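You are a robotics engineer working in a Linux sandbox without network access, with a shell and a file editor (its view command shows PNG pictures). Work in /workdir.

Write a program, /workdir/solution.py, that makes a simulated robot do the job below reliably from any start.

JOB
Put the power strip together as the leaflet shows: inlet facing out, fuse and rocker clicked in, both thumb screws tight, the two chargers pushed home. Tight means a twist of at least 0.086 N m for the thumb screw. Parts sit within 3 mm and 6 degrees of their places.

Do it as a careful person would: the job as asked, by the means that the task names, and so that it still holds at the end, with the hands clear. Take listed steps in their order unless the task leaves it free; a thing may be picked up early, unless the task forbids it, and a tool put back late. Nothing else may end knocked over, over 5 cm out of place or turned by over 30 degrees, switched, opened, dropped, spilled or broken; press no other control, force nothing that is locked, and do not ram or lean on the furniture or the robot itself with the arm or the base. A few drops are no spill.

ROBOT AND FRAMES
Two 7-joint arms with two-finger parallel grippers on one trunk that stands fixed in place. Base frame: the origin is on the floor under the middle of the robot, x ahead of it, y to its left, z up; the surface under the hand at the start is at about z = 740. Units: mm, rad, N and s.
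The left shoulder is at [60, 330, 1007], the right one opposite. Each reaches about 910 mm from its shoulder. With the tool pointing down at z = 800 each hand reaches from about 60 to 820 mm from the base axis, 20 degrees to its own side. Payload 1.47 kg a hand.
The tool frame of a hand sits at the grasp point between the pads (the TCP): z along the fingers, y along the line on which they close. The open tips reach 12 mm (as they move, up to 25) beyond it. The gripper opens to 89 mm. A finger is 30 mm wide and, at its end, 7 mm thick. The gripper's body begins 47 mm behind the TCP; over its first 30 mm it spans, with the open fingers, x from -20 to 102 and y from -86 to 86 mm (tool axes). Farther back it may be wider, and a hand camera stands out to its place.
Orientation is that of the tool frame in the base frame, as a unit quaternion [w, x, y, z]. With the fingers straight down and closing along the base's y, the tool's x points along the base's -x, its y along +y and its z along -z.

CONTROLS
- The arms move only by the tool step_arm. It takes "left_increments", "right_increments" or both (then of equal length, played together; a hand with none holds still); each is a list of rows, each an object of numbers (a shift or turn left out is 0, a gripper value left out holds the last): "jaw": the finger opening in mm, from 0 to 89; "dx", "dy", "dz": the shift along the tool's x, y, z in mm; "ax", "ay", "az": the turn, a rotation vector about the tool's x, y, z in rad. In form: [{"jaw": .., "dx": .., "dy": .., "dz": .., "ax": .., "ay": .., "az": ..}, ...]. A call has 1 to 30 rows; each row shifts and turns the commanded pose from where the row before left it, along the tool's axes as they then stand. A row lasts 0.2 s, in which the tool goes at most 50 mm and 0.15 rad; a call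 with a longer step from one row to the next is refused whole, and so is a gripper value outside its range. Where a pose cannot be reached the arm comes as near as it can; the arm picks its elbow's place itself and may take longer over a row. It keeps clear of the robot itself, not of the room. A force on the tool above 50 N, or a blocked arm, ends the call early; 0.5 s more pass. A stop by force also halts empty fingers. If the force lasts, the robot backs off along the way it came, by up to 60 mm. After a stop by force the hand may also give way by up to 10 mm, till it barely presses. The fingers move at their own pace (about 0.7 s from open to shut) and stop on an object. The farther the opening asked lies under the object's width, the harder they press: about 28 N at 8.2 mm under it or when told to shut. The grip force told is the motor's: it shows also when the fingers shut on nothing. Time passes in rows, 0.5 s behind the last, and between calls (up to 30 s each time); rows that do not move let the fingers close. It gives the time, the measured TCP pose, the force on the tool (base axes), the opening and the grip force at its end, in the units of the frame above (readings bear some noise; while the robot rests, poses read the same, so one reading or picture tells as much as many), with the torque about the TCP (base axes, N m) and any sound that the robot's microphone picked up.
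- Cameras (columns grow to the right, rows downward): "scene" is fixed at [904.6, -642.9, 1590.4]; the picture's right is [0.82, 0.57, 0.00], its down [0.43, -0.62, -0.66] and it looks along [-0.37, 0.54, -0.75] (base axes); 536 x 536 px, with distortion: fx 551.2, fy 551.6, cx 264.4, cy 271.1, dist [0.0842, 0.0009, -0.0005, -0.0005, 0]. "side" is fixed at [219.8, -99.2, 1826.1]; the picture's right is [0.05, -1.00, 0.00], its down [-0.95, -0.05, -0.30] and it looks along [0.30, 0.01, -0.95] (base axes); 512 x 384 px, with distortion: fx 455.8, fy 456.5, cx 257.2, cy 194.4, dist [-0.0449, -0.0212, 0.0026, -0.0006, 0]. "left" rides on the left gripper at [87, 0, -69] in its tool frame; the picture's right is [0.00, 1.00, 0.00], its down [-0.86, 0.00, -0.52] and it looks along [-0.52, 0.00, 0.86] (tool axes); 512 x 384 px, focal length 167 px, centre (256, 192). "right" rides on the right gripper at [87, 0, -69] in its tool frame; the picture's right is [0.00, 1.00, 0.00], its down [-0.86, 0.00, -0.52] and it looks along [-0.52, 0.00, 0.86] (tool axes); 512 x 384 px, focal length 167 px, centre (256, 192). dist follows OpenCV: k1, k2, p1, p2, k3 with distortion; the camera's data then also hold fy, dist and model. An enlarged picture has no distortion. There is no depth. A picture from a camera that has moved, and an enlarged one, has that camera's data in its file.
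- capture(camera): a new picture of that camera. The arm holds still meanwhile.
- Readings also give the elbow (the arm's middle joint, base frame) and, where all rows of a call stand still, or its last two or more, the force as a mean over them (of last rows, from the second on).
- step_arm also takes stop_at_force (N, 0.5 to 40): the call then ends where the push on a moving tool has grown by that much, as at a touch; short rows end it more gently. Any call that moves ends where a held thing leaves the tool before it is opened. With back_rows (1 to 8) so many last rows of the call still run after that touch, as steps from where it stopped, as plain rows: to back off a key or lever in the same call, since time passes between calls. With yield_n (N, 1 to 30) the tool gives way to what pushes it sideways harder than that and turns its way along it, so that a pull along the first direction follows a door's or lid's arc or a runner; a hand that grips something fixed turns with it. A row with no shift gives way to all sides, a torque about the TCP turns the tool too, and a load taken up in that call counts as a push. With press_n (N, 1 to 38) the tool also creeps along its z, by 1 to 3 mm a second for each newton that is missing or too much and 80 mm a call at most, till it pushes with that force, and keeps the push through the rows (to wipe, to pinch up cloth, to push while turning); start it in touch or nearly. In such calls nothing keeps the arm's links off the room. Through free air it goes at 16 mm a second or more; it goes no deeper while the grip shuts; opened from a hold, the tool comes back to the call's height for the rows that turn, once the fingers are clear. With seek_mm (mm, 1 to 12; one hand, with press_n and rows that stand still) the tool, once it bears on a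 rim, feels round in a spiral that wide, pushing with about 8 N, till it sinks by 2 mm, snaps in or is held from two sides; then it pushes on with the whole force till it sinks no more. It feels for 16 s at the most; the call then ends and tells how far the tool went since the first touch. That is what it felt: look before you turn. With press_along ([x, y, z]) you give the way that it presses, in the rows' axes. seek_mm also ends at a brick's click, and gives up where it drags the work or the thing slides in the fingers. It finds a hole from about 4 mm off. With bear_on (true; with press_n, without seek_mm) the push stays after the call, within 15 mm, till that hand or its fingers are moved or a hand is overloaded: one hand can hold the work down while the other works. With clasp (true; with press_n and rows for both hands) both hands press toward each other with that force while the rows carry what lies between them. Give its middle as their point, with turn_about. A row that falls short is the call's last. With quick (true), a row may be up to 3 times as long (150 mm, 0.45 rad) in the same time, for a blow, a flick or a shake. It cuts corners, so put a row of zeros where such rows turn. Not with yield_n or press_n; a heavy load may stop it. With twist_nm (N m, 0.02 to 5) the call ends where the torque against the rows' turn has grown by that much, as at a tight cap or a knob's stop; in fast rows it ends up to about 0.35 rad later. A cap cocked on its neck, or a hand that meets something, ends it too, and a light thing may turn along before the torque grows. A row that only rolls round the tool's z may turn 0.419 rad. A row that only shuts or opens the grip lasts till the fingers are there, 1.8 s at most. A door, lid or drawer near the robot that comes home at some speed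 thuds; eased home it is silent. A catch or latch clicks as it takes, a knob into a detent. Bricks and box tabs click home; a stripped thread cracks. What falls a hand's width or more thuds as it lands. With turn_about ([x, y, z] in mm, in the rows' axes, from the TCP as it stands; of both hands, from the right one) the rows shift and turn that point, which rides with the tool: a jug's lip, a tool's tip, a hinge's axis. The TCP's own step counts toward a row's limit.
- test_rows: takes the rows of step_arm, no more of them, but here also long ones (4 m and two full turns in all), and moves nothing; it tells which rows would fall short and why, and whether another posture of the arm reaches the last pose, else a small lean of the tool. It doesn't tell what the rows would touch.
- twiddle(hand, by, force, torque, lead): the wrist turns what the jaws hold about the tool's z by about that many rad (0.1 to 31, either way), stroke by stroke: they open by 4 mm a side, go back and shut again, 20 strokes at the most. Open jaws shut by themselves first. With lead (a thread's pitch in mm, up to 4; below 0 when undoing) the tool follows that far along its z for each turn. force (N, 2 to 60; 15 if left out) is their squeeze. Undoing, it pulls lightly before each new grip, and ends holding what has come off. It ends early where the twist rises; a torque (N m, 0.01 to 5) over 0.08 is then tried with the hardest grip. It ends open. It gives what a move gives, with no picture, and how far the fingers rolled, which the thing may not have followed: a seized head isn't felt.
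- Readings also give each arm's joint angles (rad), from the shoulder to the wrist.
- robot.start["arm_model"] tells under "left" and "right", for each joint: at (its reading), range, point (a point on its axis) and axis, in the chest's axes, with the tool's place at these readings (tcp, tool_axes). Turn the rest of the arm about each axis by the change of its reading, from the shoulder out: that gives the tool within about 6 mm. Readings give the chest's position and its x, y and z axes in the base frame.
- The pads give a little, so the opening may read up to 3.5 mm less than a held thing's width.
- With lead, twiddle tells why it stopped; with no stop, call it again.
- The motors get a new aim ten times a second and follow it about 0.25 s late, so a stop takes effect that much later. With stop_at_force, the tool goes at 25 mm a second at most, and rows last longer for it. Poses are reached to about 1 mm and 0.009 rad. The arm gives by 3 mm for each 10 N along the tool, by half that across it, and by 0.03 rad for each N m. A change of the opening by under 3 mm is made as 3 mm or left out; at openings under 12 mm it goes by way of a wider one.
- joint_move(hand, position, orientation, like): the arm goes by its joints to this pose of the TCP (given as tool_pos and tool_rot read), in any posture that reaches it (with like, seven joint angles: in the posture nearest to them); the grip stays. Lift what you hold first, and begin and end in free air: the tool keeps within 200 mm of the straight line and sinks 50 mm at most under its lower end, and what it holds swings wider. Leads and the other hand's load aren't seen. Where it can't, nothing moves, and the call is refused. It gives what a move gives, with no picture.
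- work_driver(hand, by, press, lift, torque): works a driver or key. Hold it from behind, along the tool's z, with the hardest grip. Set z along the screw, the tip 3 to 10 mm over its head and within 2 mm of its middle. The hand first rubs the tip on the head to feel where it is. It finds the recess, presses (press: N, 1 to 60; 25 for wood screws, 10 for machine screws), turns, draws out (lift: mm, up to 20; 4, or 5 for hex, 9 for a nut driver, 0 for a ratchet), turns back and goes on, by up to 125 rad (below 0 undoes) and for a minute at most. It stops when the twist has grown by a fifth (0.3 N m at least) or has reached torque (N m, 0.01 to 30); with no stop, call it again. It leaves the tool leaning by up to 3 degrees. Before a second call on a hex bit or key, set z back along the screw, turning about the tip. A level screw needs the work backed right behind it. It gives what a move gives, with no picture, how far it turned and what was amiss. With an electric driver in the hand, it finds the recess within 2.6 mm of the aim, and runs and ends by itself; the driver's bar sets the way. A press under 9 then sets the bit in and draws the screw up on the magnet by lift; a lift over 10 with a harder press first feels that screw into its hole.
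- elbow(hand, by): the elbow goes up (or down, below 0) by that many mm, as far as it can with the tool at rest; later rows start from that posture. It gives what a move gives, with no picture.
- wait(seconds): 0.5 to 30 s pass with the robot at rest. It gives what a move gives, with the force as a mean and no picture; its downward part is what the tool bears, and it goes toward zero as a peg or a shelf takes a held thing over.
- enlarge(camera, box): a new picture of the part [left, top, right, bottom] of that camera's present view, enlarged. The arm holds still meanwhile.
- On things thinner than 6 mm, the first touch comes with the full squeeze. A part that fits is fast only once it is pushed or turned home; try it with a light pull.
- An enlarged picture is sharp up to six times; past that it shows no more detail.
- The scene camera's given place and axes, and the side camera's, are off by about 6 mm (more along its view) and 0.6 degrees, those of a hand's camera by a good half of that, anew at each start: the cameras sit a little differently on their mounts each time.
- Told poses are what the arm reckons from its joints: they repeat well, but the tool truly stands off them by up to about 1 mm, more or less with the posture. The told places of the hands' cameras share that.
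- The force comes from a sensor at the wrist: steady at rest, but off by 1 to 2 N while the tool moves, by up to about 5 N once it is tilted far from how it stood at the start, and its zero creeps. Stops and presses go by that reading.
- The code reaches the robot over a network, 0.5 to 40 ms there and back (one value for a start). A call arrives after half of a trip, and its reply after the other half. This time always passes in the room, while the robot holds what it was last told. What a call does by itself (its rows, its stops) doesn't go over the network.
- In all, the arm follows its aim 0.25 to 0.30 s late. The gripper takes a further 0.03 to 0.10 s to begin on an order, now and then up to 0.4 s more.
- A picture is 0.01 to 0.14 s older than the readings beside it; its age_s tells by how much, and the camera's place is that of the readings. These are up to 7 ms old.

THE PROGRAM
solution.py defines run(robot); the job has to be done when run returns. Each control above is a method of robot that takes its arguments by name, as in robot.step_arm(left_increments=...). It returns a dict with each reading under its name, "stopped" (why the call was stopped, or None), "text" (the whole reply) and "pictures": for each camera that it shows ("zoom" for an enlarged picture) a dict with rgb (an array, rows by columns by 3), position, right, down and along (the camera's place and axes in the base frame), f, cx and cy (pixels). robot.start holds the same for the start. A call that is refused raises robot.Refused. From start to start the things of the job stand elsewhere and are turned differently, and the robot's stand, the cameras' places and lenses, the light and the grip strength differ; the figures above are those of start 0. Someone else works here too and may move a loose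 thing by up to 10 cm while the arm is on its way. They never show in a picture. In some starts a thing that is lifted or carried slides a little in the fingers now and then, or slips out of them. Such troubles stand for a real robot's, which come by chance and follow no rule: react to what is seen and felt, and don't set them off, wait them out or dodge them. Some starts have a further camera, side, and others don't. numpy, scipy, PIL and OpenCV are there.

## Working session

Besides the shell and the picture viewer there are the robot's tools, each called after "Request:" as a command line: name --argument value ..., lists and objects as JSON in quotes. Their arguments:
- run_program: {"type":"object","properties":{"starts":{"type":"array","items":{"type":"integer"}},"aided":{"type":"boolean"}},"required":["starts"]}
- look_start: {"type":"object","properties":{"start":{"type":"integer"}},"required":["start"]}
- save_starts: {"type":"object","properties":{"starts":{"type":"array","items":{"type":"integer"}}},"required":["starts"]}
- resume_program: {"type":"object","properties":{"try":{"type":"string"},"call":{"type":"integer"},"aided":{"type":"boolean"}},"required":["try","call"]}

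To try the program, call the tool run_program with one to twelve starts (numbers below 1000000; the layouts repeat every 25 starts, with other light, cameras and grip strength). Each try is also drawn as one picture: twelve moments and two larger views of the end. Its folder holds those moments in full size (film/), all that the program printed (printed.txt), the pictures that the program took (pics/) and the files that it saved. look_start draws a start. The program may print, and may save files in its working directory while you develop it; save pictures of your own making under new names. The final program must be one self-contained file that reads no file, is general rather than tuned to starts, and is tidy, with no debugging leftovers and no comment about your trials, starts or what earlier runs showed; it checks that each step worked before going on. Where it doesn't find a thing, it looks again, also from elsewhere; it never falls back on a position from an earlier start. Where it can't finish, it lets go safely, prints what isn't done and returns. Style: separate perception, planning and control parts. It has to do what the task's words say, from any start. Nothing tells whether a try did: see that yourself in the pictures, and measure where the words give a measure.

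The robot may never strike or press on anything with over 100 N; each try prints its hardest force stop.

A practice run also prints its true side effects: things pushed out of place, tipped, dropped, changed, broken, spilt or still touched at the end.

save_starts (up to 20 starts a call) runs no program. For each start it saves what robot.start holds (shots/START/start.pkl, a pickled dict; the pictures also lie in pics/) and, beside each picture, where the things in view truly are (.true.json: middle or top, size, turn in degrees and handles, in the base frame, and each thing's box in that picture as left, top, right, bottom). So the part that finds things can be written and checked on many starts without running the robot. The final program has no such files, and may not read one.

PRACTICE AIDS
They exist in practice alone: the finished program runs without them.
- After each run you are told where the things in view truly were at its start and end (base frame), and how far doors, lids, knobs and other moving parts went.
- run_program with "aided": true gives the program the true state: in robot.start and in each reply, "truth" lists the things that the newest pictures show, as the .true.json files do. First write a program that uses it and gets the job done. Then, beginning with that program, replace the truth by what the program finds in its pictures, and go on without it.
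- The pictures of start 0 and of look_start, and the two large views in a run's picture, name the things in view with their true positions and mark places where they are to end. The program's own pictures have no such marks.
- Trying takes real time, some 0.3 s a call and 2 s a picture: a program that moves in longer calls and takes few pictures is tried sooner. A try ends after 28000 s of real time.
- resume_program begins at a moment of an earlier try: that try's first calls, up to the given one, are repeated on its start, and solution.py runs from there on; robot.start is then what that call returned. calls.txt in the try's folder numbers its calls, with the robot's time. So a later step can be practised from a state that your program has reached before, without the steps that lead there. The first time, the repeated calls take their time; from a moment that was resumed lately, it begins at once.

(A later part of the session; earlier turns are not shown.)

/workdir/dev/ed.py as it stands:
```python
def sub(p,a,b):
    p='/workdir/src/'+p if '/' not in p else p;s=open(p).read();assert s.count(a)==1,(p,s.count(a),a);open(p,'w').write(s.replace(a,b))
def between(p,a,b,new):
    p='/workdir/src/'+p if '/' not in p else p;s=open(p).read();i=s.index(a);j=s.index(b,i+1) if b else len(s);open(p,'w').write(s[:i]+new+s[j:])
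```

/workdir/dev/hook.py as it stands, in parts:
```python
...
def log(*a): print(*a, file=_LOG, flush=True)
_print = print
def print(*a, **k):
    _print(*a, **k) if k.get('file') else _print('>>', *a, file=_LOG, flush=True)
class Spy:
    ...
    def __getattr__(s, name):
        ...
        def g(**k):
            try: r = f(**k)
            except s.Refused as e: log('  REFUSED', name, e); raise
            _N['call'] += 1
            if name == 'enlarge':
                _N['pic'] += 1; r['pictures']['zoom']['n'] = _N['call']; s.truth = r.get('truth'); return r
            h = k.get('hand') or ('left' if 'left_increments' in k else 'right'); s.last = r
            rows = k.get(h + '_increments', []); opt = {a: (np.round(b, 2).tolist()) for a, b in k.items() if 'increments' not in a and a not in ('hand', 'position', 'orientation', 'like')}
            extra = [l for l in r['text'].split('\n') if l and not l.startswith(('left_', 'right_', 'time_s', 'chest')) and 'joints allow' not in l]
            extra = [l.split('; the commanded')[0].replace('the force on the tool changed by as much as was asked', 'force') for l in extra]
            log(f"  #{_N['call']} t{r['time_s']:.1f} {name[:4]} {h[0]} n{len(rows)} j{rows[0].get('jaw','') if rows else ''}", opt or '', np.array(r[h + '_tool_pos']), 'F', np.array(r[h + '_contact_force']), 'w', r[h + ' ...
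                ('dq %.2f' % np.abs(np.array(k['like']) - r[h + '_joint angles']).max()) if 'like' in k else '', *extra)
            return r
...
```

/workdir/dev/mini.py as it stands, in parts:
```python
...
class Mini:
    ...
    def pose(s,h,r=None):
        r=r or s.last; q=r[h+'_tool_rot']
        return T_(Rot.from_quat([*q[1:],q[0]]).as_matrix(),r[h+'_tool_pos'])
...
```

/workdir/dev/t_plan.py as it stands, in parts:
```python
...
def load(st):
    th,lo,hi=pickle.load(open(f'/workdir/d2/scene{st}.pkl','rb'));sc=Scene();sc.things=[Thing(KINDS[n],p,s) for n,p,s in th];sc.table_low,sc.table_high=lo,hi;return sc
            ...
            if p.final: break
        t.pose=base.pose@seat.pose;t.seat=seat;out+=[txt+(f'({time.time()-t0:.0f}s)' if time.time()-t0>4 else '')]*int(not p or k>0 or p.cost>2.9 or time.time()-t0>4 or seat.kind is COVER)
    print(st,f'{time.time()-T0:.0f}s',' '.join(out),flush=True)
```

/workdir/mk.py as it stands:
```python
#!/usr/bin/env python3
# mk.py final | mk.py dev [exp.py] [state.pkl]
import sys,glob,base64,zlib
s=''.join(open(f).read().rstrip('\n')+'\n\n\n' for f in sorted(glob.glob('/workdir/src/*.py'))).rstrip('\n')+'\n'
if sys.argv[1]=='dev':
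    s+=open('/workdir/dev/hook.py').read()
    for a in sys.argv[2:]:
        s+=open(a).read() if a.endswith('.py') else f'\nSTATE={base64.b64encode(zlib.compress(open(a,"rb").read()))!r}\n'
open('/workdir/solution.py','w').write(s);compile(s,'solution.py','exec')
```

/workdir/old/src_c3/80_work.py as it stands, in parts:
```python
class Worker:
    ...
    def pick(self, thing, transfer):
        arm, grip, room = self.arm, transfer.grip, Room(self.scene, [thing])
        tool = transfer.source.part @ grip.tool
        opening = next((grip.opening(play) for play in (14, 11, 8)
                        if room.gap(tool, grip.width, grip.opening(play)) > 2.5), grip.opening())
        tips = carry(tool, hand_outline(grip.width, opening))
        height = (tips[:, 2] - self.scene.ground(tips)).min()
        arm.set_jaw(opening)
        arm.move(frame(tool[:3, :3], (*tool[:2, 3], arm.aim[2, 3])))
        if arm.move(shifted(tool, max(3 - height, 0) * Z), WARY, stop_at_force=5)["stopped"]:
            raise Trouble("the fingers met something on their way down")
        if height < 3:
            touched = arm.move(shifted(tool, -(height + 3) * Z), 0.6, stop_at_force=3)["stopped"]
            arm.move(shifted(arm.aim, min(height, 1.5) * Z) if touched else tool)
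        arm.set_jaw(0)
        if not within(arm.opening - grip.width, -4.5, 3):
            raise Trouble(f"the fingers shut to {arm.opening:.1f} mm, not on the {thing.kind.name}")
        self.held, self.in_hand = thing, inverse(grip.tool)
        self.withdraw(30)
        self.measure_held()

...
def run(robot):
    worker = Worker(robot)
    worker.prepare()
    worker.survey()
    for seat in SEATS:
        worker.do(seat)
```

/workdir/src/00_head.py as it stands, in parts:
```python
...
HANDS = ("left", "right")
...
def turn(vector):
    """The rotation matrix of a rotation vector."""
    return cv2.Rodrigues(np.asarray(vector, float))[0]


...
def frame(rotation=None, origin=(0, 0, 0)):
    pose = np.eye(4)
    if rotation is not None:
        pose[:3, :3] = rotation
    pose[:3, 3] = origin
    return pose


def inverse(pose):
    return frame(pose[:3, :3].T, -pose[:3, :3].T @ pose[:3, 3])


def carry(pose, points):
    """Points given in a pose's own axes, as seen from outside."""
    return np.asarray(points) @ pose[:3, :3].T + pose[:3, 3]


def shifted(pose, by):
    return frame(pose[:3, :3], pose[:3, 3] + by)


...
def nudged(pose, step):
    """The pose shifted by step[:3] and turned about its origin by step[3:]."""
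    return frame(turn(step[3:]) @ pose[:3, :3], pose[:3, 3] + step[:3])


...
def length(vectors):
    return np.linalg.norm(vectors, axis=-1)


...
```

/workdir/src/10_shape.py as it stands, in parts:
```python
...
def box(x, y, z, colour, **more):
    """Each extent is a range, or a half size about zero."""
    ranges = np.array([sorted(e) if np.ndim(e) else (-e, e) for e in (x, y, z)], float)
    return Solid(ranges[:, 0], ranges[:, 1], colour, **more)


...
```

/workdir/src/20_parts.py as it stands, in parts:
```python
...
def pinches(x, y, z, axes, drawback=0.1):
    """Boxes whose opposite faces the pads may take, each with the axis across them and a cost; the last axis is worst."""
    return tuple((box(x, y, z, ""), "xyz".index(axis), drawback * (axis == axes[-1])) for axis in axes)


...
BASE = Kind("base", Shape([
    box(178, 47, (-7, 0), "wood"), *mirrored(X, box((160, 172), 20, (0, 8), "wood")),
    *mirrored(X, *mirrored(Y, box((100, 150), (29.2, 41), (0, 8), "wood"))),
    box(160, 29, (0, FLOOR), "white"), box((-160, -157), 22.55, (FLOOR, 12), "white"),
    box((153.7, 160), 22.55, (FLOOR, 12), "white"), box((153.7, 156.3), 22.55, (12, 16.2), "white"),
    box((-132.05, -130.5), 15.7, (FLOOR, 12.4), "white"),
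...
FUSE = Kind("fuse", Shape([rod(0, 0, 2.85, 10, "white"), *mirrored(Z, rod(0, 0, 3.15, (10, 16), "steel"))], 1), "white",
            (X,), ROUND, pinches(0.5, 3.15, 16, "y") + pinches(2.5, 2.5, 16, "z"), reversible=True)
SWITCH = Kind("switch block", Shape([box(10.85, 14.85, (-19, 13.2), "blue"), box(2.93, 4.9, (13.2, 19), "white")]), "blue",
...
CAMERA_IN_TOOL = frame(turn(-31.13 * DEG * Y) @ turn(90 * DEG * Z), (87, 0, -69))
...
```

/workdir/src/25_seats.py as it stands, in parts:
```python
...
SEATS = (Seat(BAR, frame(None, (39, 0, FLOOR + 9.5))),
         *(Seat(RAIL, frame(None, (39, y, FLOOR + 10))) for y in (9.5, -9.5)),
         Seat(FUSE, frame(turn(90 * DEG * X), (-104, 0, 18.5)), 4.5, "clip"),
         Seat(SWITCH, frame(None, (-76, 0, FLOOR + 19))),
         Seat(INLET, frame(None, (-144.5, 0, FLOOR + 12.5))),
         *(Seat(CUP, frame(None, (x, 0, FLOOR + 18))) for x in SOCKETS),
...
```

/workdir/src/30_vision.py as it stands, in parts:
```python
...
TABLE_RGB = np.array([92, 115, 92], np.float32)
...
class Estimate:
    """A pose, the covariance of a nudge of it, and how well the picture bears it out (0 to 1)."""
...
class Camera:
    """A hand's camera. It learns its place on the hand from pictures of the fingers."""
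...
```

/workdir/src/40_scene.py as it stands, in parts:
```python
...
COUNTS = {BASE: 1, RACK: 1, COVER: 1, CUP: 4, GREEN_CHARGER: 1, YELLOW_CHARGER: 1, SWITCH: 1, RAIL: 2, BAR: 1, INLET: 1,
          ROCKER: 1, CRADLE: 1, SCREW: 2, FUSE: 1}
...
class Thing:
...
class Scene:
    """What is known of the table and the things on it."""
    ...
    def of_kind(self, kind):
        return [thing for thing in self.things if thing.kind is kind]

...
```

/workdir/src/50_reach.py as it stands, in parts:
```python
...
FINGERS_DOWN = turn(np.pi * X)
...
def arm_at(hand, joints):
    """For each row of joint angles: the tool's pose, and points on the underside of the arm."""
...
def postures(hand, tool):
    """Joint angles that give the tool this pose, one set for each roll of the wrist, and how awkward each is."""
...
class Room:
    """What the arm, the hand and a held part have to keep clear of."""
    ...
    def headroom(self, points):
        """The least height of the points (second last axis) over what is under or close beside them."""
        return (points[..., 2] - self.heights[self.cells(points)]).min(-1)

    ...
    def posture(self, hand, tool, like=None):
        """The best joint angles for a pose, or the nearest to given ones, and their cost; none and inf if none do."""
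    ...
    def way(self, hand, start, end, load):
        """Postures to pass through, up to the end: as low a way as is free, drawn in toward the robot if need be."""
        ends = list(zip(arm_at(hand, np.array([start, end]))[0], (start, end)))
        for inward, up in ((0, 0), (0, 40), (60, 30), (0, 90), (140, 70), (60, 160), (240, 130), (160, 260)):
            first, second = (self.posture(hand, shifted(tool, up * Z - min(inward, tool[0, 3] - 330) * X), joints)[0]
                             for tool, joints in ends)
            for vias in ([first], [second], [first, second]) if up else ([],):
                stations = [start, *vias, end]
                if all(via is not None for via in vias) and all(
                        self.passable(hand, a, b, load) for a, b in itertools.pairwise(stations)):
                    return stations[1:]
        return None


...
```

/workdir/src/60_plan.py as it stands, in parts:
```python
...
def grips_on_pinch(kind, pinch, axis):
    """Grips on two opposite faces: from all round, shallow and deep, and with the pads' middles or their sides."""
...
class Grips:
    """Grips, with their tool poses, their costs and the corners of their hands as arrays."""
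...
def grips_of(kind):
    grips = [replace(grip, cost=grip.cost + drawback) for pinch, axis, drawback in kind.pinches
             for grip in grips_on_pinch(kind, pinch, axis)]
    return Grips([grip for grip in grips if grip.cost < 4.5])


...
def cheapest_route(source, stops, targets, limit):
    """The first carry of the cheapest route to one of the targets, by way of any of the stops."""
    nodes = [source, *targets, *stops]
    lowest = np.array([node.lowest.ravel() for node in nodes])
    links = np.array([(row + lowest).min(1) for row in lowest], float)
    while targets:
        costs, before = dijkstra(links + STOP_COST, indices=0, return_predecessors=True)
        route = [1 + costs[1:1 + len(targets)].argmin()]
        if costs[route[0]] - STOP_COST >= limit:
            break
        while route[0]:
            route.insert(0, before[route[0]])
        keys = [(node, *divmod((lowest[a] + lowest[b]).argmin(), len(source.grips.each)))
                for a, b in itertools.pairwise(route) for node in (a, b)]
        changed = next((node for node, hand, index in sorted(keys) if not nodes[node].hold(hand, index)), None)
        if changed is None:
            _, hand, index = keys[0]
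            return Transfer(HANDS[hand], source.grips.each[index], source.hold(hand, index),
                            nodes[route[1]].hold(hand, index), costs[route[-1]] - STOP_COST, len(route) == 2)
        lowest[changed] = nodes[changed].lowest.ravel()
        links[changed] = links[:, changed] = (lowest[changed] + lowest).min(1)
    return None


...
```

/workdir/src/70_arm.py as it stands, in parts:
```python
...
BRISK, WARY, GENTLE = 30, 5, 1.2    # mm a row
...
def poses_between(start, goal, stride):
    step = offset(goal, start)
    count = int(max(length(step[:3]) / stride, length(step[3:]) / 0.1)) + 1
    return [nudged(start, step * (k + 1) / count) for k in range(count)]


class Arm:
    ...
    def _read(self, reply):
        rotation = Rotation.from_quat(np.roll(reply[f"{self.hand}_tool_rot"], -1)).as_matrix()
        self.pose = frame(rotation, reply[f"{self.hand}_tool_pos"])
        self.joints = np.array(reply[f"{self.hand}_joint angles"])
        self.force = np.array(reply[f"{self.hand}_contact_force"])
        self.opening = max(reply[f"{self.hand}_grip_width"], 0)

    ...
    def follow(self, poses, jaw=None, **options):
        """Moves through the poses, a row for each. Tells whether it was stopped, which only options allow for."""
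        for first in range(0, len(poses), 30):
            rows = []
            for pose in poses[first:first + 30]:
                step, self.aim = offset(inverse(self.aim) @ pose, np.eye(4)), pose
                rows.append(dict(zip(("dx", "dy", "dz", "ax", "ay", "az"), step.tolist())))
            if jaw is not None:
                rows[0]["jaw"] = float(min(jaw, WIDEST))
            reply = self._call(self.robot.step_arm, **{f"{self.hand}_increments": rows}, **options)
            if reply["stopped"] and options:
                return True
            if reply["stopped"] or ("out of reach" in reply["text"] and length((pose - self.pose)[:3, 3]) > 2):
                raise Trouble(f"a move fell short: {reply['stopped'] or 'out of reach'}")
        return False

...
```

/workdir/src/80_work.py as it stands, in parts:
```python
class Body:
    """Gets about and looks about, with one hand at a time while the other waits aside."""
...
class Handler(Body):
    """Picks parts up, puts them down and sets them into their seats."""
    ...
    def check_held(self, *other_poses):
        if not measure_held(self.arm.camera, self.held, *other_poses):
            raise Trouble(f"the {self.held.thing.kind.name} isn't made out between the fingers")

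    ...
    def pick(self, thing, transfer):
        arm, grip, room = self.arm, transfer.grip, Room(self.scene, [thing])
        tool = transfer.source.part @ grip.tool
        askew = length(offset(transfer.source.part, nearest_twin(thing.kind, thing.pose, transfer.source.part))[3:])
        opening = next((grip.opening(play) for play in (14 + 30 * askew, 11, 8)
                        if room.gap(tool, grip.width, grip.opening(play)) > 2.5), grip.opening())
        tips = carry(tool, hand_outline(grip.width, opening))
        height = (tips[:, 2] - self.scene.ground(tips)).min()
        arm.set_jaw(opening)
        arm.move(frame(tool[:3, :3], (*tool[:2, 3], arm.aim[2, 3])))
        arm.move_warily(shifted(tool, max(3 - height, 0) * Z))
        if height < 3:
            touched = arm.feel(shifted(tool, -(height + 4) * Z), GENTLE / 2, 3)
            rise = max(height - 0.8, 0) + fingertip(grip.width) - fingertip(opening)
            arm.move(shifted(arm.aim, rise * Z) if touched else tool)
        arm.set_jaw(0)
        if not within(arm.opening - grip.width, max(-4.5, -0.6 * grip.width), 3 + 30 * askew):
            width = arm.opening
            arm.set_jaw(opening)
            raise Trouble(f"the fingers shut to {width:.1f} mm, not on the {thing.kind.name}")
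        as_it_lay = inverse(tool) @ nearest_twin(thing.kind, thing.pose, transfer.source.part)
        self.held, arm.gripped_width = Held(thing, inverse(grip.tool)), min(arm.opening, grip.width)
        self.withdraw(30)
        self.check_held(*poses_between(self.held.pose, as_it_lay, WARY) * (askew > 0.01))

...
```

```bash
cd /workdir && python3 - <<'E'
exec(open('/workdir/dev/ed.py').read())
sub('80_work.py','self.check_held(*poses_between(self.held.pose, as_it_lay, WARY) * (askew > 0.01))','self.check_held(*(poses_between(self.held.pose, as_it_lay, WARY) if askew > 0.01 else ()))')
E
cat > dev/mock.py <<'E'
# logic test: fake arm, perception replaced by beliefs, random faults.  mock.py start faultrate [seed]
import sys;_a=sys.argv[1:];__name__='x';exec(open('/workdir/dev/t_plan.py').read())
ST,RATE=int(_a[0]),float(_a[1]);rng=np.random.default_rng(int(_a[2]) if len(_a)>2 else 0);bad=lambda k=1:rng.random()<RATE*k
class R:
    class Refused(Exception):pass
    def __init__(s):
        s.T={h:frame(FINGERS_DOWN,(400,y,1000)) for h,y in zip(HANDS,(250,-250))};s.q={h:postures(h,s.T[h])[0][postures(h,s.T[h])[1].argmin()] for h in HANDS};s.w=dict(left=88.8,right=88.8);s.start=s.rep();s.n=0
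    def rep(s,stopped=None,text=''):
        d=dict(stopped=stopped,text=text)
        for h in HANDS: d.update({h+'_tool_pos':s.T[h][:3,3].tolist(),h+'_tool_rot':np.roll(Rotation.from_matrix(s.T[h][:3,:3]).as_quat(),1).tolist(),h+'_joint angles':s.q[h].tolist(),h+'_contact_force':[0,0,0],h+'_grip_width':s.w[h]})
        return d
    def step_arm(s,**k):
        h='left' if 'left_increments' in k else 'right';rows=k[h+'_increments'];assert 0<len(rows)<=30;json.dumps(k)
        for r in rows:
            v=np.array([r[a] for a in('dx','dy','dz','ax','ay','az')]);assert length(v[:3])<50 and length(v[3:])<.15
            s.T[h]=s.T[h]@frame(turn(v[3:]),v[:3])
            if 'jaw' in r: assert 0<=r['jaw']<=89;s.w[h]=r['jaw'] or (0 if bad() else G.pop('w',0))
        q=postures(h,s.T[h])[0]
        if len(q): s.q[h]=q[length(q-s.q[h]).argmin()]
        if W.held and bad(.15): s.w[h]=0;return s.rep('left')
        return s.rep('force' if 'stop_at_force' in k and bad() else None,'heard: snap' if k.get('press_n',0)>20 and not bad(8) else '')
    def joint_move(s,hand,position,orientation,like):
        if bad(.3): raise s.Refused('no')
        s.q[hand]=np.array(like);s.T[hand]=arm_at(hand,s.q[hand][None])[0][0];return s.rep()
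    def twiddle(s,**k): json.dumps(k);return s.rep('the torque asked for' if rng.random()<.4 else None)
    def enlarge(s,camera,box):
        assert box[0]>=-1e-6 and box[1]>=-1e-6 and box[2]<=512+1e-6 and box[3]<=384+1e-6,box
        C=s.T[camera]@CAMERA_IN_TOOL;z=512/(box[2]-box[0])
        return dict(pictures=dict(zoom=dict(rgb=np.zeros((384,512,3),'u1')+np.uint8(TABLE_RGB),position=C[:3,3],right=C[:3,0],down=C[:3,1],along=C[:3,2],f=167.4*z,cx=(256-box[0])*z,cy=(192-box[1])*z)))
G={}
def fit(p,sh,pose,prior,*a,**k): return Estimate(pose,prior.covariance,.9,.9,1.)
def best_fit(p,sh,poses,radius,cov,*a,**k): return Estimate(nudged(poses[0],rng.normal(size=6)*[.25,.25,.1,.002,.002,.002]*(8 if bad() and sh is not BASE.shape else 1)),cov,.9,.9,1.)
def plainest(m,*e): return replace(e[0],edges=.1) if bad() else e[0]
Camera.study_fingers=lambda s:None;REF=load(ST)
def lt(s,p): s.table_low,s.table_high=REF.table_low,REF.table_high
Scene.learn_table=lt
def scan(s,cam,*a,**k):
    for t in REF.things:
        if len(s.of_kind(t.kind))<COUNTS.get(t.kind,1) and not bad(3) and all(length(o.position-t.position)>9 for o in s.of_kind(t.kind)): s.things.append(Thing(t.kind,t.pose,t.score))
Scene.scan=scan;_p=Handler.pick
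def pick(s,t,tr): G['w']=tr.grip.width;return _p(s,t,tr)
Handler.pick=pick;_i=Body.__init__
def init(s,r):
    global W;W=s;_i(s,r)
Body.__init__=init;msgs=[];_print=print;print=msgs.append
t0=time.time()
try: run(R())
finally: _print(ST,f'{time.time()-t0:.0f}s',len(msgs),sorted({m.split(': ',1)[-1][-28:] for m in msgs[:-1]}),msgs[-1:])
E
export OMP_NUM_THREADS=1; python3 dev/mock.py 1120 0 2>&1 | tail -8 & python3 dev/mock.py 659 0.06 2>&1 | tail -8; wait; cat > /tmp/a.py <<'E'
__name__='x';exec(open('/workdir/dev/t_plan.py').read())
import cProfile,pstats
sc=load(916);t=sc.of_kind(FUSE)[0];grips_of(FUSE);goal=shifted(sc.of_kind(BASE)[0].pose@SEATS[3].pose,4.5*Z)
pr=cProfile.Profile();p=pr.runcall(plan_transfer,sc,t,goal);print(p.grip.width,p.grip.cost,inverse(p.grip.tool));pstats.Stats(pr).sort_stats('cumtime').print_stats(12)
E
python3 /tmp/a.py | cut -c1-130 | grep -v '^$'
```

```text
1120 52s 2 ['ee way was found for the arm'] ['The power strip is assembled.']
659 99s 30 [' to 0.0 mm, not on the cover', '.0 mm, not on the socket cup', 'art slipped from the fingers', 'ee way was found for the arm', 'et something on its way down', "ger doesn't sit as it should", 'made out between the fingers', "ocket cup isn't where it was", "the cover isn't where it was", "the rail isn't where it was"] ['The power strip is assembled.']
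32.0 3.333931936314722 [[-0.26  0.97  0.   -0.  ]
 [ 0.    0.    1.    0.  ]
 [ 0.97  0.26  0.   23.97]
 [ 0.    0.    0.    1.  ]]
         10887861 function calls (10880236 primitive calls) in 22.448 seconds
   Ordered by: cumulative time
   List reduced from 260 to 12 due to restriction <12>
   ncalls  tottime  percall  cumtime  percall filename:lineno(function)
        1    0.000    0.000   22.450   22.450 /workdir/src/60_plan.py:166(plan_transfer)
        1    0.823    0.823   21.321   21.321 /workdir/src/60_plan.py:116(cheapest_route)
    14985    0.031    0.000   16.474    0.001 /workdir/src/60_plan.py:130(<genexpr>)
     7493    0.008    0.000   16.471    0.002 {built-in method builtins.next}
    14084    0.065    0.000   16.443    0.001 /workdir/src/60_plan.py:105(hold)
     7492    0.151    0.000   16.345    0.002 /workdir/src/60_plan.py:93(work_out)
     7492    0.158    0.000    8.895    0.001 /workdir/src/50_reach.py:87(gap)
     3624    0.080    0.000    7.240    0.002 /workdir/src/50_reach.py:100(posture)
    11276    2.827    0.000    5.942    0.001 /workdir/src/10_shape.py:114(gap_to)
     3624    1.204    0.000    4.968    0.001 /workdir/src/50_reach.py:35(postures)
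    39864    0.881    0.000    3.025    0.000 /workdir/src/50_reach.py:15(turns)
```

```bash
cd /workdir && python3 - <<'E'
exec(open('/workdir/dev/ed.py').read())
sub('60_plan.py','''    grips = [replace(grip, cost=grip.cost + drawback) for pinch, axis, drawback in kind.pinches
             for grip in grips_on_pinch(kind, pinch, axis)]
    return Grips([grip for grip in grips if grip.cost < 4.5])
''','''    return Grips([replace(grip, cost=grip.cost + drawback) for pinch, axis, drawback in kind.pinches
                  for grip in grips_on_pinch(kind, pinch, axis) if grip.cost < 4])
''')
sub('20_parts.py','pinches(0.5, 3.15, 16, "y")','pinches(0.5, 3.15, 16, "y", 3)')
sub('60_plan.py','in sorted(keys) if not','in [keys[-1], *keys] if not')
E
cat >> dev/mock.py <<'E'
E
cat > /tmp/b.py <<'E'
src=open('/workdir/dev/mock.py').read().replace("t0=time.time()\ntry","""
_w=Room.way
def way(s,hand,a,b,load):
    r=_w(s,hand,a,b,load)
    if not r:
        T,U=arm_at(hand,np.linspace(a,b,12));_print(hand,a,b,T[0,:3,3],T[-1,:3,3],W.held and W.held.thing.kind.name);_print(s.headroom(U).round(),s.headroom(np.array([carry(t,load) for t in T])).round())
    return r
Room.way=way
t0=time.time()
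try""");exec(src)
E
export OMP_NUM_THREADS=1; python3 /tmp/b.py 1120 0 2>&1 | tail -12 & python3 /tmp/b.py 840 0 2>&1 | tail -8; wait
```

```text
left [-0.55 -0.74  0.    2.51  0.    1.37 -0.2 ] [-0.06  0.66 -0.27  2.24 -1.83 -1.17  0.25] [ 290.    470.   1020.01] [431.98 204.32 818.03] None
[429. 429. 407. 380. 351. 318. 282. 244. 204. 163. 121.  79.] [  268.  -946.  -985.  -983.  -989. -1005.   170.   136.   102.    68.    51.    38.]
left [-0.55 -0.72  0.    2.39  0.    1.48 -0.2 ] [-0.06  0.66 -0.27  2.24 -1.83 -1.17  0.25] [ 290.01  470.   1060.01] [431.98 204.32 818.03] None
[431. 449. 438. 408. 374. 336. 296. 254. 211. 167. 123.  79.] [ 308. -950. -951. -952. -961. -981.  186.  147.  107.   68.   57.   38.]
left [-0.55 -0.7   0.    2.26  0.    1.58 -0.2 ] [ 0.05  0.54 -0.38  2.25 -1.87 -1.24  0.38] [ 290.01  470.   1100.01] [431.98 204.32 868.03] None
[435. 450. 462. 444. 410. 373. 333. 293. 252. 211. 171. 132.] [ 348. -909. -909. -906. -910. -925.  243.  204.  162.  122.   87.   88.]
left [-0.55 -0.66  0.    2.12  0.    1.69 -0.2 ] [ 0.02  0.38 -0.33  2.21 -1.98 -1.25  0.58] [ 290.01  470.   1140.01] [431.98 204.32 928.03] None
[441. 452. 462. 469. 456. 422. 386. 349. 311. 273. 235. 197.] [ 388. -868. -858. -895. -899. -848. -822.  281.  237.  196.  149.  148.]
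1120 50s 2 ['ee way was found for the arm'] ['The power strip is assembled.']
840 69s 1 [] ['The power strip is assembled.']
```

```bash
cd /workdir && python3 - <<'E'
exec(open('/workdir/dev/ed.py').read())
sub('50_reach.py','''            first, second = (self.posture(hand, shifted(tool, up * Z - min(inward, tool[0, 3] - 330) * X), joints)[0]
                             for tool, joints in ends)
''','''            first, second = (self.posture(hand, shifted(tool, up * Z + np.clip(pull, -inward, inward)), joints)[0]
                             for tool, joints in ends
                             for pull in [np.clip(tool[:3, 3], (330, -300, 0), (330, 300, np.inf)) - tool[:3, 3]])
''')
E
./mk.py dev
```

```text
(no output)
```

Request:
run_program --starts '[1303,1307,1316,1300]'

```text
start 1303: the program ran to its end; ended at 1768 s after 1009 calls; force stops 0; side effects: none; picture: runs/016_start1303/film.png
truly, at the start (base frame, mm): copper earth bar middle [272.0, 53.0, 749.0], turned 86.0 degrees; brass contact rail middle [448.0, 229.0, 758.0], turned -92.0 degrees; brass contact rail middle [554.0, 137.0, 750.0], turned -115.0 degrees; mains inlet middle [311.0, -246.0, 752.0], turned -17.0 degrees; switch block middle [331.0, 50.0, 759.0], turned 26.0 degrees; socket cup middle [510.0, -372.0, 758.0], turned -47.0 degrees; socket cup middle [461.0, -297.0, 758.0], turned -99.0 degrees; socket cup middle [299.0, -386.0, 758.0], turned 50.0 degrees; socket cup middle [623.0, -357.0, 758.0], turned 38.0 degrees; strip cover middle [548.0, -140.0, 756.0], turned -85.0 degrees; cartridge fuse middle [350.0, -171.0, 743.0], turned -69.0 degrees; red rocker middle [283.0, -127.0, 748.0], turned 44.0 degrees; thumb screw middle [393.0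, 360.0, 749.0], turned -56.0 degrees; thumb screw middle [277.0, 246.0, 749.0], turned -17.0 degrees; green charger middle [300.0, 349.0, 758.0], turned -134.0 degrees; yellow charger middle [675.0, 314.0, 758.0], turned 89.0 degrees
truly, at the end (base frame, mm): copper earth bar middle [436.0, -118.0, 762.0], turned -90.0 degrees; brass contact rail middle [426.0, -119.0, 763.0], turned 90.0 degrees; brass contact rail middle [445.0, -119.0, 763.0], turned 90.0 degrees; mains inlet middle [436.0, 65.0, 765.0], turned 90.0 degrees; switch block middle [435.0, -3.0, 772.0], turned -90.0 degrees; socket cup middle [436.0, -50.0, 771.0], turned 90.0 degrees; socket cup middle [435.0, -95.0, 771.0], turned 90.0 degrees; socket cup middle [435.0, -187.0, 771.0], turned -90.0 degrees; socket cup middle [436.0, -141.0, 771.0], turned -90.0 degrees; strip cover middle [436.0, -80.0, 775.0], turned -90.0 degrees; cartridge fuse middle [436.0, 25.0, 766.0], turned 90.0 degrees; red rocker middle [435.0, -3.0, 793.0], turned -90.0 degrees; thumb screw middle [436.0, -224.0, 792.0], turned 91.0 degrees; thumb screw middle [436.0, 47.0, 792.0], turned -58.0 degrees; green charger middle [436.0, -50.0, 791.0], turned 90.0 degrees; yellow charger middle [436.0, -141.0, 791.0], turned 90.0 degrees

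start 1307: the program ran to its end; ended at 1562 s after 970 calls; force stops 0; side effects: none; picture: runs/016_start1307/film.png
truly, at the start (base frame, mm): copper earth bar middle [722.0, 455.0, 757.0], turned 117.0 degrees; brass contact rail middle [861.0, 234.0, 750.0], turned 94.0 degrees; brass contact rail middle [763.0, 255.0, 758.0], turned -89.0 degrees; mains inlet middle [619.0, 119.0, 752.0], turned 63.0 degrees; switch block middle [527.0, 144.0, 759.0], turned -53.0 degrees; socket cup middle [766.0, -198.0, 758.0], turned -92.0 degrees; socket cup middle [601.0, -91.0, 758.0], turned -177.0 degrees; socket cup middle [608.0, -161.0, 758.0], turned 88.0 degrees; socket cup middle [800.0, -346.0, 758.0], turned 2.0 degrees; strip cover middle [838.0, -48.0, 756.0], turned -88.0 degrees; cartridge fuse middle [548.0, 88.0, 743.0], turned -68.0 degrees; red rocker middle [548.0, -251.0, 748.0], turned 179.0 degrees; thumb screw middle [699.0, 329.0, 757.0], turned -104.0 degrees; thumb screw middle [549.0, 463.0, 749.0], turned -108.0 degrees; green charger middle [533.0, 350.0, 758.0], turned -112.0 degrees; yellow charger middle [573.0, 218.0, 758.0], turned -34.0 degrees
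truly, at the end (base frame, mm): copper earth bar middle [685.0, -19.0, 762.0], turned 90.0 degrees; brass contact rail middle [675.0, -19.0, 763.0], turned 90.0 degrees; brass contact rail middle [694.0, -19.0, 763.0], turned -90.0 degrees; mains inlet middle [685.0, 164.0, 765.0], turned -90.0 degrees; switch block middle [685.0, 96.0, 772.0], turned 90.0 degrees; socket cup middle [684.0, -43.0, 771.0], turned -90.0 degrees; socket cup middle [684.0, 50.0, 771.0], turned 90.0 degrees; socket cup middle [685.0, 4.0, 771.0], turned 90.0 degrees; socket cup middle [685.0, -88.0, 771.0], turned 90.0 degrees; strip cover middle [685.0, 20.0, 775.0], turned -90.0 degrees; cartridge fuse middle [685.0, 124.0, 766.0], turned -90.0 degrees; red rocker middle [685.0, 96.0, 793.0], turned -90.0 degrees; thumb screw middle [685.0, -125.0, 792.0], turned -163.0 degrees; thumb screw middle [685.0, 146.0, 792.0], turned -130.0 degrees; green charger middle [685.0, 50.0, 791.0], turned 90.0 degrees; yellow charger middle [685.0, -43.0, 791.0], turned -90.0 degrees

start 1316: the program ran to its end; ended at 1222 s after 740 calls; force stops 0; side effects: none; picture: runs/016_start1316/film.png
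truly, at the start (base frame, mm): copper earth bar middle [701.0, 327.0, 743.0], turned 90.0 degrees; brass contact rail middle [619.0, 290.0, 758.0], turned -90.0 degrees; brass contact rail middle [615.0, 156.0, 750.0], turned -180.0 degrees; mains inlet middle [454.0, -207.0, 752.0], turned -143.0 degrees; switch block middle [435.0, 54.0, 759.0], turned -53.0 degrees; socket cup middle [554.0, -244.0, 758.0], turned 129.0 degrees; socket cup middle [615.0, -329.0, 758.0], turned -91.0 degrees; socket cup middle [504.0, -339.0, 758.0], turned 21.0 degrees; socket cup middle [493.0, -140.0, 758.0], turned 46.0 degrees; strip cover middle [700.0, -107.0, 756.0], turned -87.0 degrees; cartridge fuse middle [428.0, 10.0, 743.0], turned -110.0 degrees; red rocker middle [517.0, 101.0, 748.0], turned -65.0 degrees; thumb screw middle [767.0, 92.0, 749.0], turned -40.0 degrees; thumb screw middle [565.0, 272.0, 757.0], turned -11.0 degrees; green charger middle [548.0, 452.0, 758.0], turned -93.0 degrees; yellow charger middle [446.0, 388.0, 758.0], turned 148.0 degrees
truly, at the end (base frame, mm): copper earth bar middle [585.0, -69.0, 762.0], turned -90.0 degrees; brass contact rail middle [576.0, -69.0, 763.0], turned -90.0 degrees; brass contact rail middle [595.0, -69.0, 763.0], turned -90.0 degrees; mains inlet middle [585.0, 114.0, 765.0], turned -90.0 degrees; switch block middle [585.0, 45.0, 772.0], turned 90.0 degrees; socket cup middle [585.0, 0.0, 771.0], turned -90.0 degrees; socket cup middle [585.0, -47.0, 771.0], turned 90.0 degrees; socket cup middle [585.0, -92.0, 771.0], turned -90.0 degrees; socket cup middle [585.0, -139.0, 771.0], turned -90.0 degrees; strip cover middle [585.0, -30.0, 775.0], turned -90.0 degrees; cartridge fuse middle [586.0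, 74.0, 766.0], turned 90.0 degrees; red rocker middle [585.0, 45.0, 793.0], turned -91.0 degrees; thumb screw middle [585.0, 96.0, 792.0], turned -71.0 degrees; thumb screw middle [585.0, -175.0, 792.0], turned -78.0 degrees; green charger middle [585.0, 0.0, 791.0], turned 90.0 degrees; yellow charger middle [586.0, -92.0, 791.0], turned 90.0 degrees

start 1300: the program ran to its end; ended at 731 s after 527 calls; force stops 0; side effects: none; picture: runs/016_start1300/film.png
truly, at the start (base frame, mm): copper earth bar middle [568.0, 260.0, 757.0], turned -77.0 degrees; brass contact rail middle [642.0, 316.0, 758.0], turned 81.0 degrees; brass contact rail middle [711.0, 143.0, 750.0], turned 90.0 degrees; mains inlet middle [462.0, -21.0, 752.0], turned -15.0 degrees; switch block middle [437.0, 102.0, 759.0], turned -133.0 degrees; socket cup middle [448.0, -328.0, 758.0], turned -173.0 degrees; socket cup middle [453.0, -236.0, 758.0], turned -161.0 degrees; socket cup middle [459.0, -522.0, 758.0], turned -75.0 degrees; socket cup middle [604.0, -400.0, 758.0], turned -47.0 degrees; strip cover middle [697.0, -137.0, 756.0], turned -86.0 degrees; cartridge fuse middle [426.0, -68.0, 743.0], turned -92.0 degrees; red rocker middle [482.0, -145.0, 748.0], turned -1.0 degrees; thumb screw middle [748.0, 146.0, 749.0], turned -166.0 degrees; thumb screw middle [431.0, -156.0, 749.0], turned 62.0 degrees; green charger middle [821.0, 206.0, 758.0], turned -108.0 degrees; yellow charger middle [467.0, 40.0, 758.0], turned -10.0 degrees
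truly, at the end (base frame, mm): copper earth bar middle [586.0, -118.0, 762.0], turned 90.0 degrees; brass contact rail middle [576.0, -118.0, 763.0], turned 90.0 degrees; brass contact rail middle [595.0, -119.0, 763.0], turned 90.0 degrees; mains inlet middle [585.0, 67.0, 768.0], turned 91.0 degrees; switch block middle [585.0, -3.0, 772.0], turned 90.0 degrees; socket cup middle [448.0, -328.0, 758.0], turned -173.0 degrees; socket cup middle [453.0, -236.0, 758.0], turned -161.0 degrees; socket cup middle [459.0, -522.0, 758.0], turned -75.0 degrees; socket cup middle [604.0, -400.0, 758.0], turned -47.0 degrees; strip cover middle [697.0, -137.0, 756.0], turned -86.0 degrees; cartridge fuse middle [586.0, 25.0, 766.0], turned 90.0 degrees; red rocker middle [482.0, -145.0, 748.0], turned -1.0 degrees; thumb screw middle [748.0, 146.0, 749.0], turned -166.0 degrees; thumb screw middle [431.0, -156.0, 749.0], turned 62.0 degrees; green charger middle [821.0, 206.0, 758.0], turned -108.0 degrees; yellow charger middle [467.0, 40.0, 758.0], turned -10.0 degrees
```

```bash
cd /workdir && cat > dev/sm.sh <<'E'
#!/bin/bash
# short summary of the logs of a run number
for d in /workdir/runs/$1*; do echo "## $(basename $d) $(grep '== state end' $d/log.txt)"; grep -n "^>>\|Error" $d/log.txt | cut -c1-${2:-130}; done
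E
chmod +x dev/sm.sh; dev/sm.sh 016
```

```text
## 016_start1300 == state end call 527 cpu 200
185:>> fuse: the hand met something on its way down
199:>> fuse: the hand met something on its way down
306:>> inlet: the inlet isn't where it was
391:>> inlet: the inlet doesn't sit as it should
480:>> inlet: the inlet doesn't sit as it should
504:>> inlet: the inlet isn't where it was
526:>> inlet: no free way was found for the arm
535:>> inlet: a move fell short: out of reach
550:>> inlet: the fingers shut to 27.4 mm, not on the inlet
559:>> inlet: the inlet isn't where it was
582:>> inlet: the inlet isn't where it was
604:>> inlet: the inlet isn't where it was
606:>> Giving up: the inlet isn't where it was
610:>> Not done: inlet, socket cup, socket cup, socket cup, socket cup, cover, rocker, thumb screw, thumb screw, green charger, ye
## 016_start1303 == state end call 980 cpu 209
416:>> socket cup: no free way was found for the arm
449:>> socket cup: no free way was found for the arm
533:>> cover: the cover doesn't go into its seat
587:>> cover: the cover doesn't go into its seat
643:>> cover: the cover doesn't go into its seat
734:>> rocker: the rocker doesn't sit as it should
749:>> rocker: the fingers shut to 0.0 mm, not on the rocker
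804:>> thumb screw: no free way was found for the arm
888:>> thumb screw: no free way was found for the arm
924:>> thumb screw: no free way was found for the arm
984:>> thumb screw: the hand met something on its way down
1005:>> thumb screw: the hand met something on its way down
1054:>> green charger: no free way was found for the arm
1175:>> The power strip is assembled.
## 016_start1307 == state end call 956 cpu 243
377:>> socket cup: no free way was found for the arm
497:>> socket cup: the socket cup isn't where it was
573:>> cover: the cover doesn't sit as it should
620:>> cover: no free way was found for the arm
629:>> cover: no free way was found for the arm
635:>> cover: a move fell short: out of reach
701:>> cover: the cover doesn't go into its seat
721:>> cover: no free way was found for the arm
730:>> cover: no free way was found for the arm
872:>> thumb screw: no free way was found for the arm
1086:>> yellow charger: no free way was found for the arm
1145:>> The power strip is assembled.
## 016_start1316 == state end call 738 cpu 179
183:>> earth bar: no free way was found for the arm
746:>> thumb screw: the hand met something on its way down
867:>> The power strip is assembled.
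```

```bash
cd /workdir && ls && wc -l src/* && cat mk.py && ls dev exp runs | head -120
```

```text
d1
d2
dev
exp
mk.py
mont.py
old
pics
runs
shots
solution.py
src
start0
summ.py
summ.txt
v
   112 src/00_head.py
   147 src/10_shape.py
   140 src/20_parts.py
    21 src/25_seats.py
   313 src/30_vision.py
   262 src/40_scene.py
    78 src/45_gauge.py
   144 src/50_reach.py
   235 src/60_plan.py
   116 src/70_arm.py
   274 src/80_work.py
   158 src/90_job.py
  2000 total
#!/usr/bin/env python3
# mk.py final | mk.py dev [exp.py] [state.pkl]
import sys,glob,base64,zlib
s=''.join(open(f).read().rstrip('\n')+'\n\n\n' for f in sorted(glob.glob('/workdir/src/*.py'))).rstrip('\n')+'\n'
if sys.argv[1]=='dev':
    s+=open('/workdir/dev/hook.py').read()
    for a in sys.argv[2:]:
        s+=open(a).read() if a.endswith('.py') else f'\nSTATE={base64.b64encode(zlib.compress(open(a,"rb").read()))!r}\n'
open('/workdir/solution.py','w').write(s);compile(s,'solution.py','exec')
dev:
data.py
ed.py
fit0.py
hook.py
m2.py
m_base.py
m_finger.py
m_fix.py
m_joint.py
m_parts.py
m_parts2.py
mini.py
mock.py
off.py
sm.sh
t_plan.py
t_scan.py
tri.py

exp:
ch.py
e1.py
e2.py
e3.py
e4.py
e5.py
e6.py
res.py
tw.py

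runs:
003_start0
004_start0
005_start0
006_start101
006_start1017
006_start1120
006_start1224
006_start228
006_start354
006_start406
006_start532
006_start659
006_start712
006_start840
006_start916
007_start0
008_start1017
009_start1017
010_start1017
011_start1017
012_start1017
013_start1017
014_start1017
015_start1300
015_start1303
015_start1307
015_start1316
016_start1300
016_start1303
016_start1307
016_start1316
```

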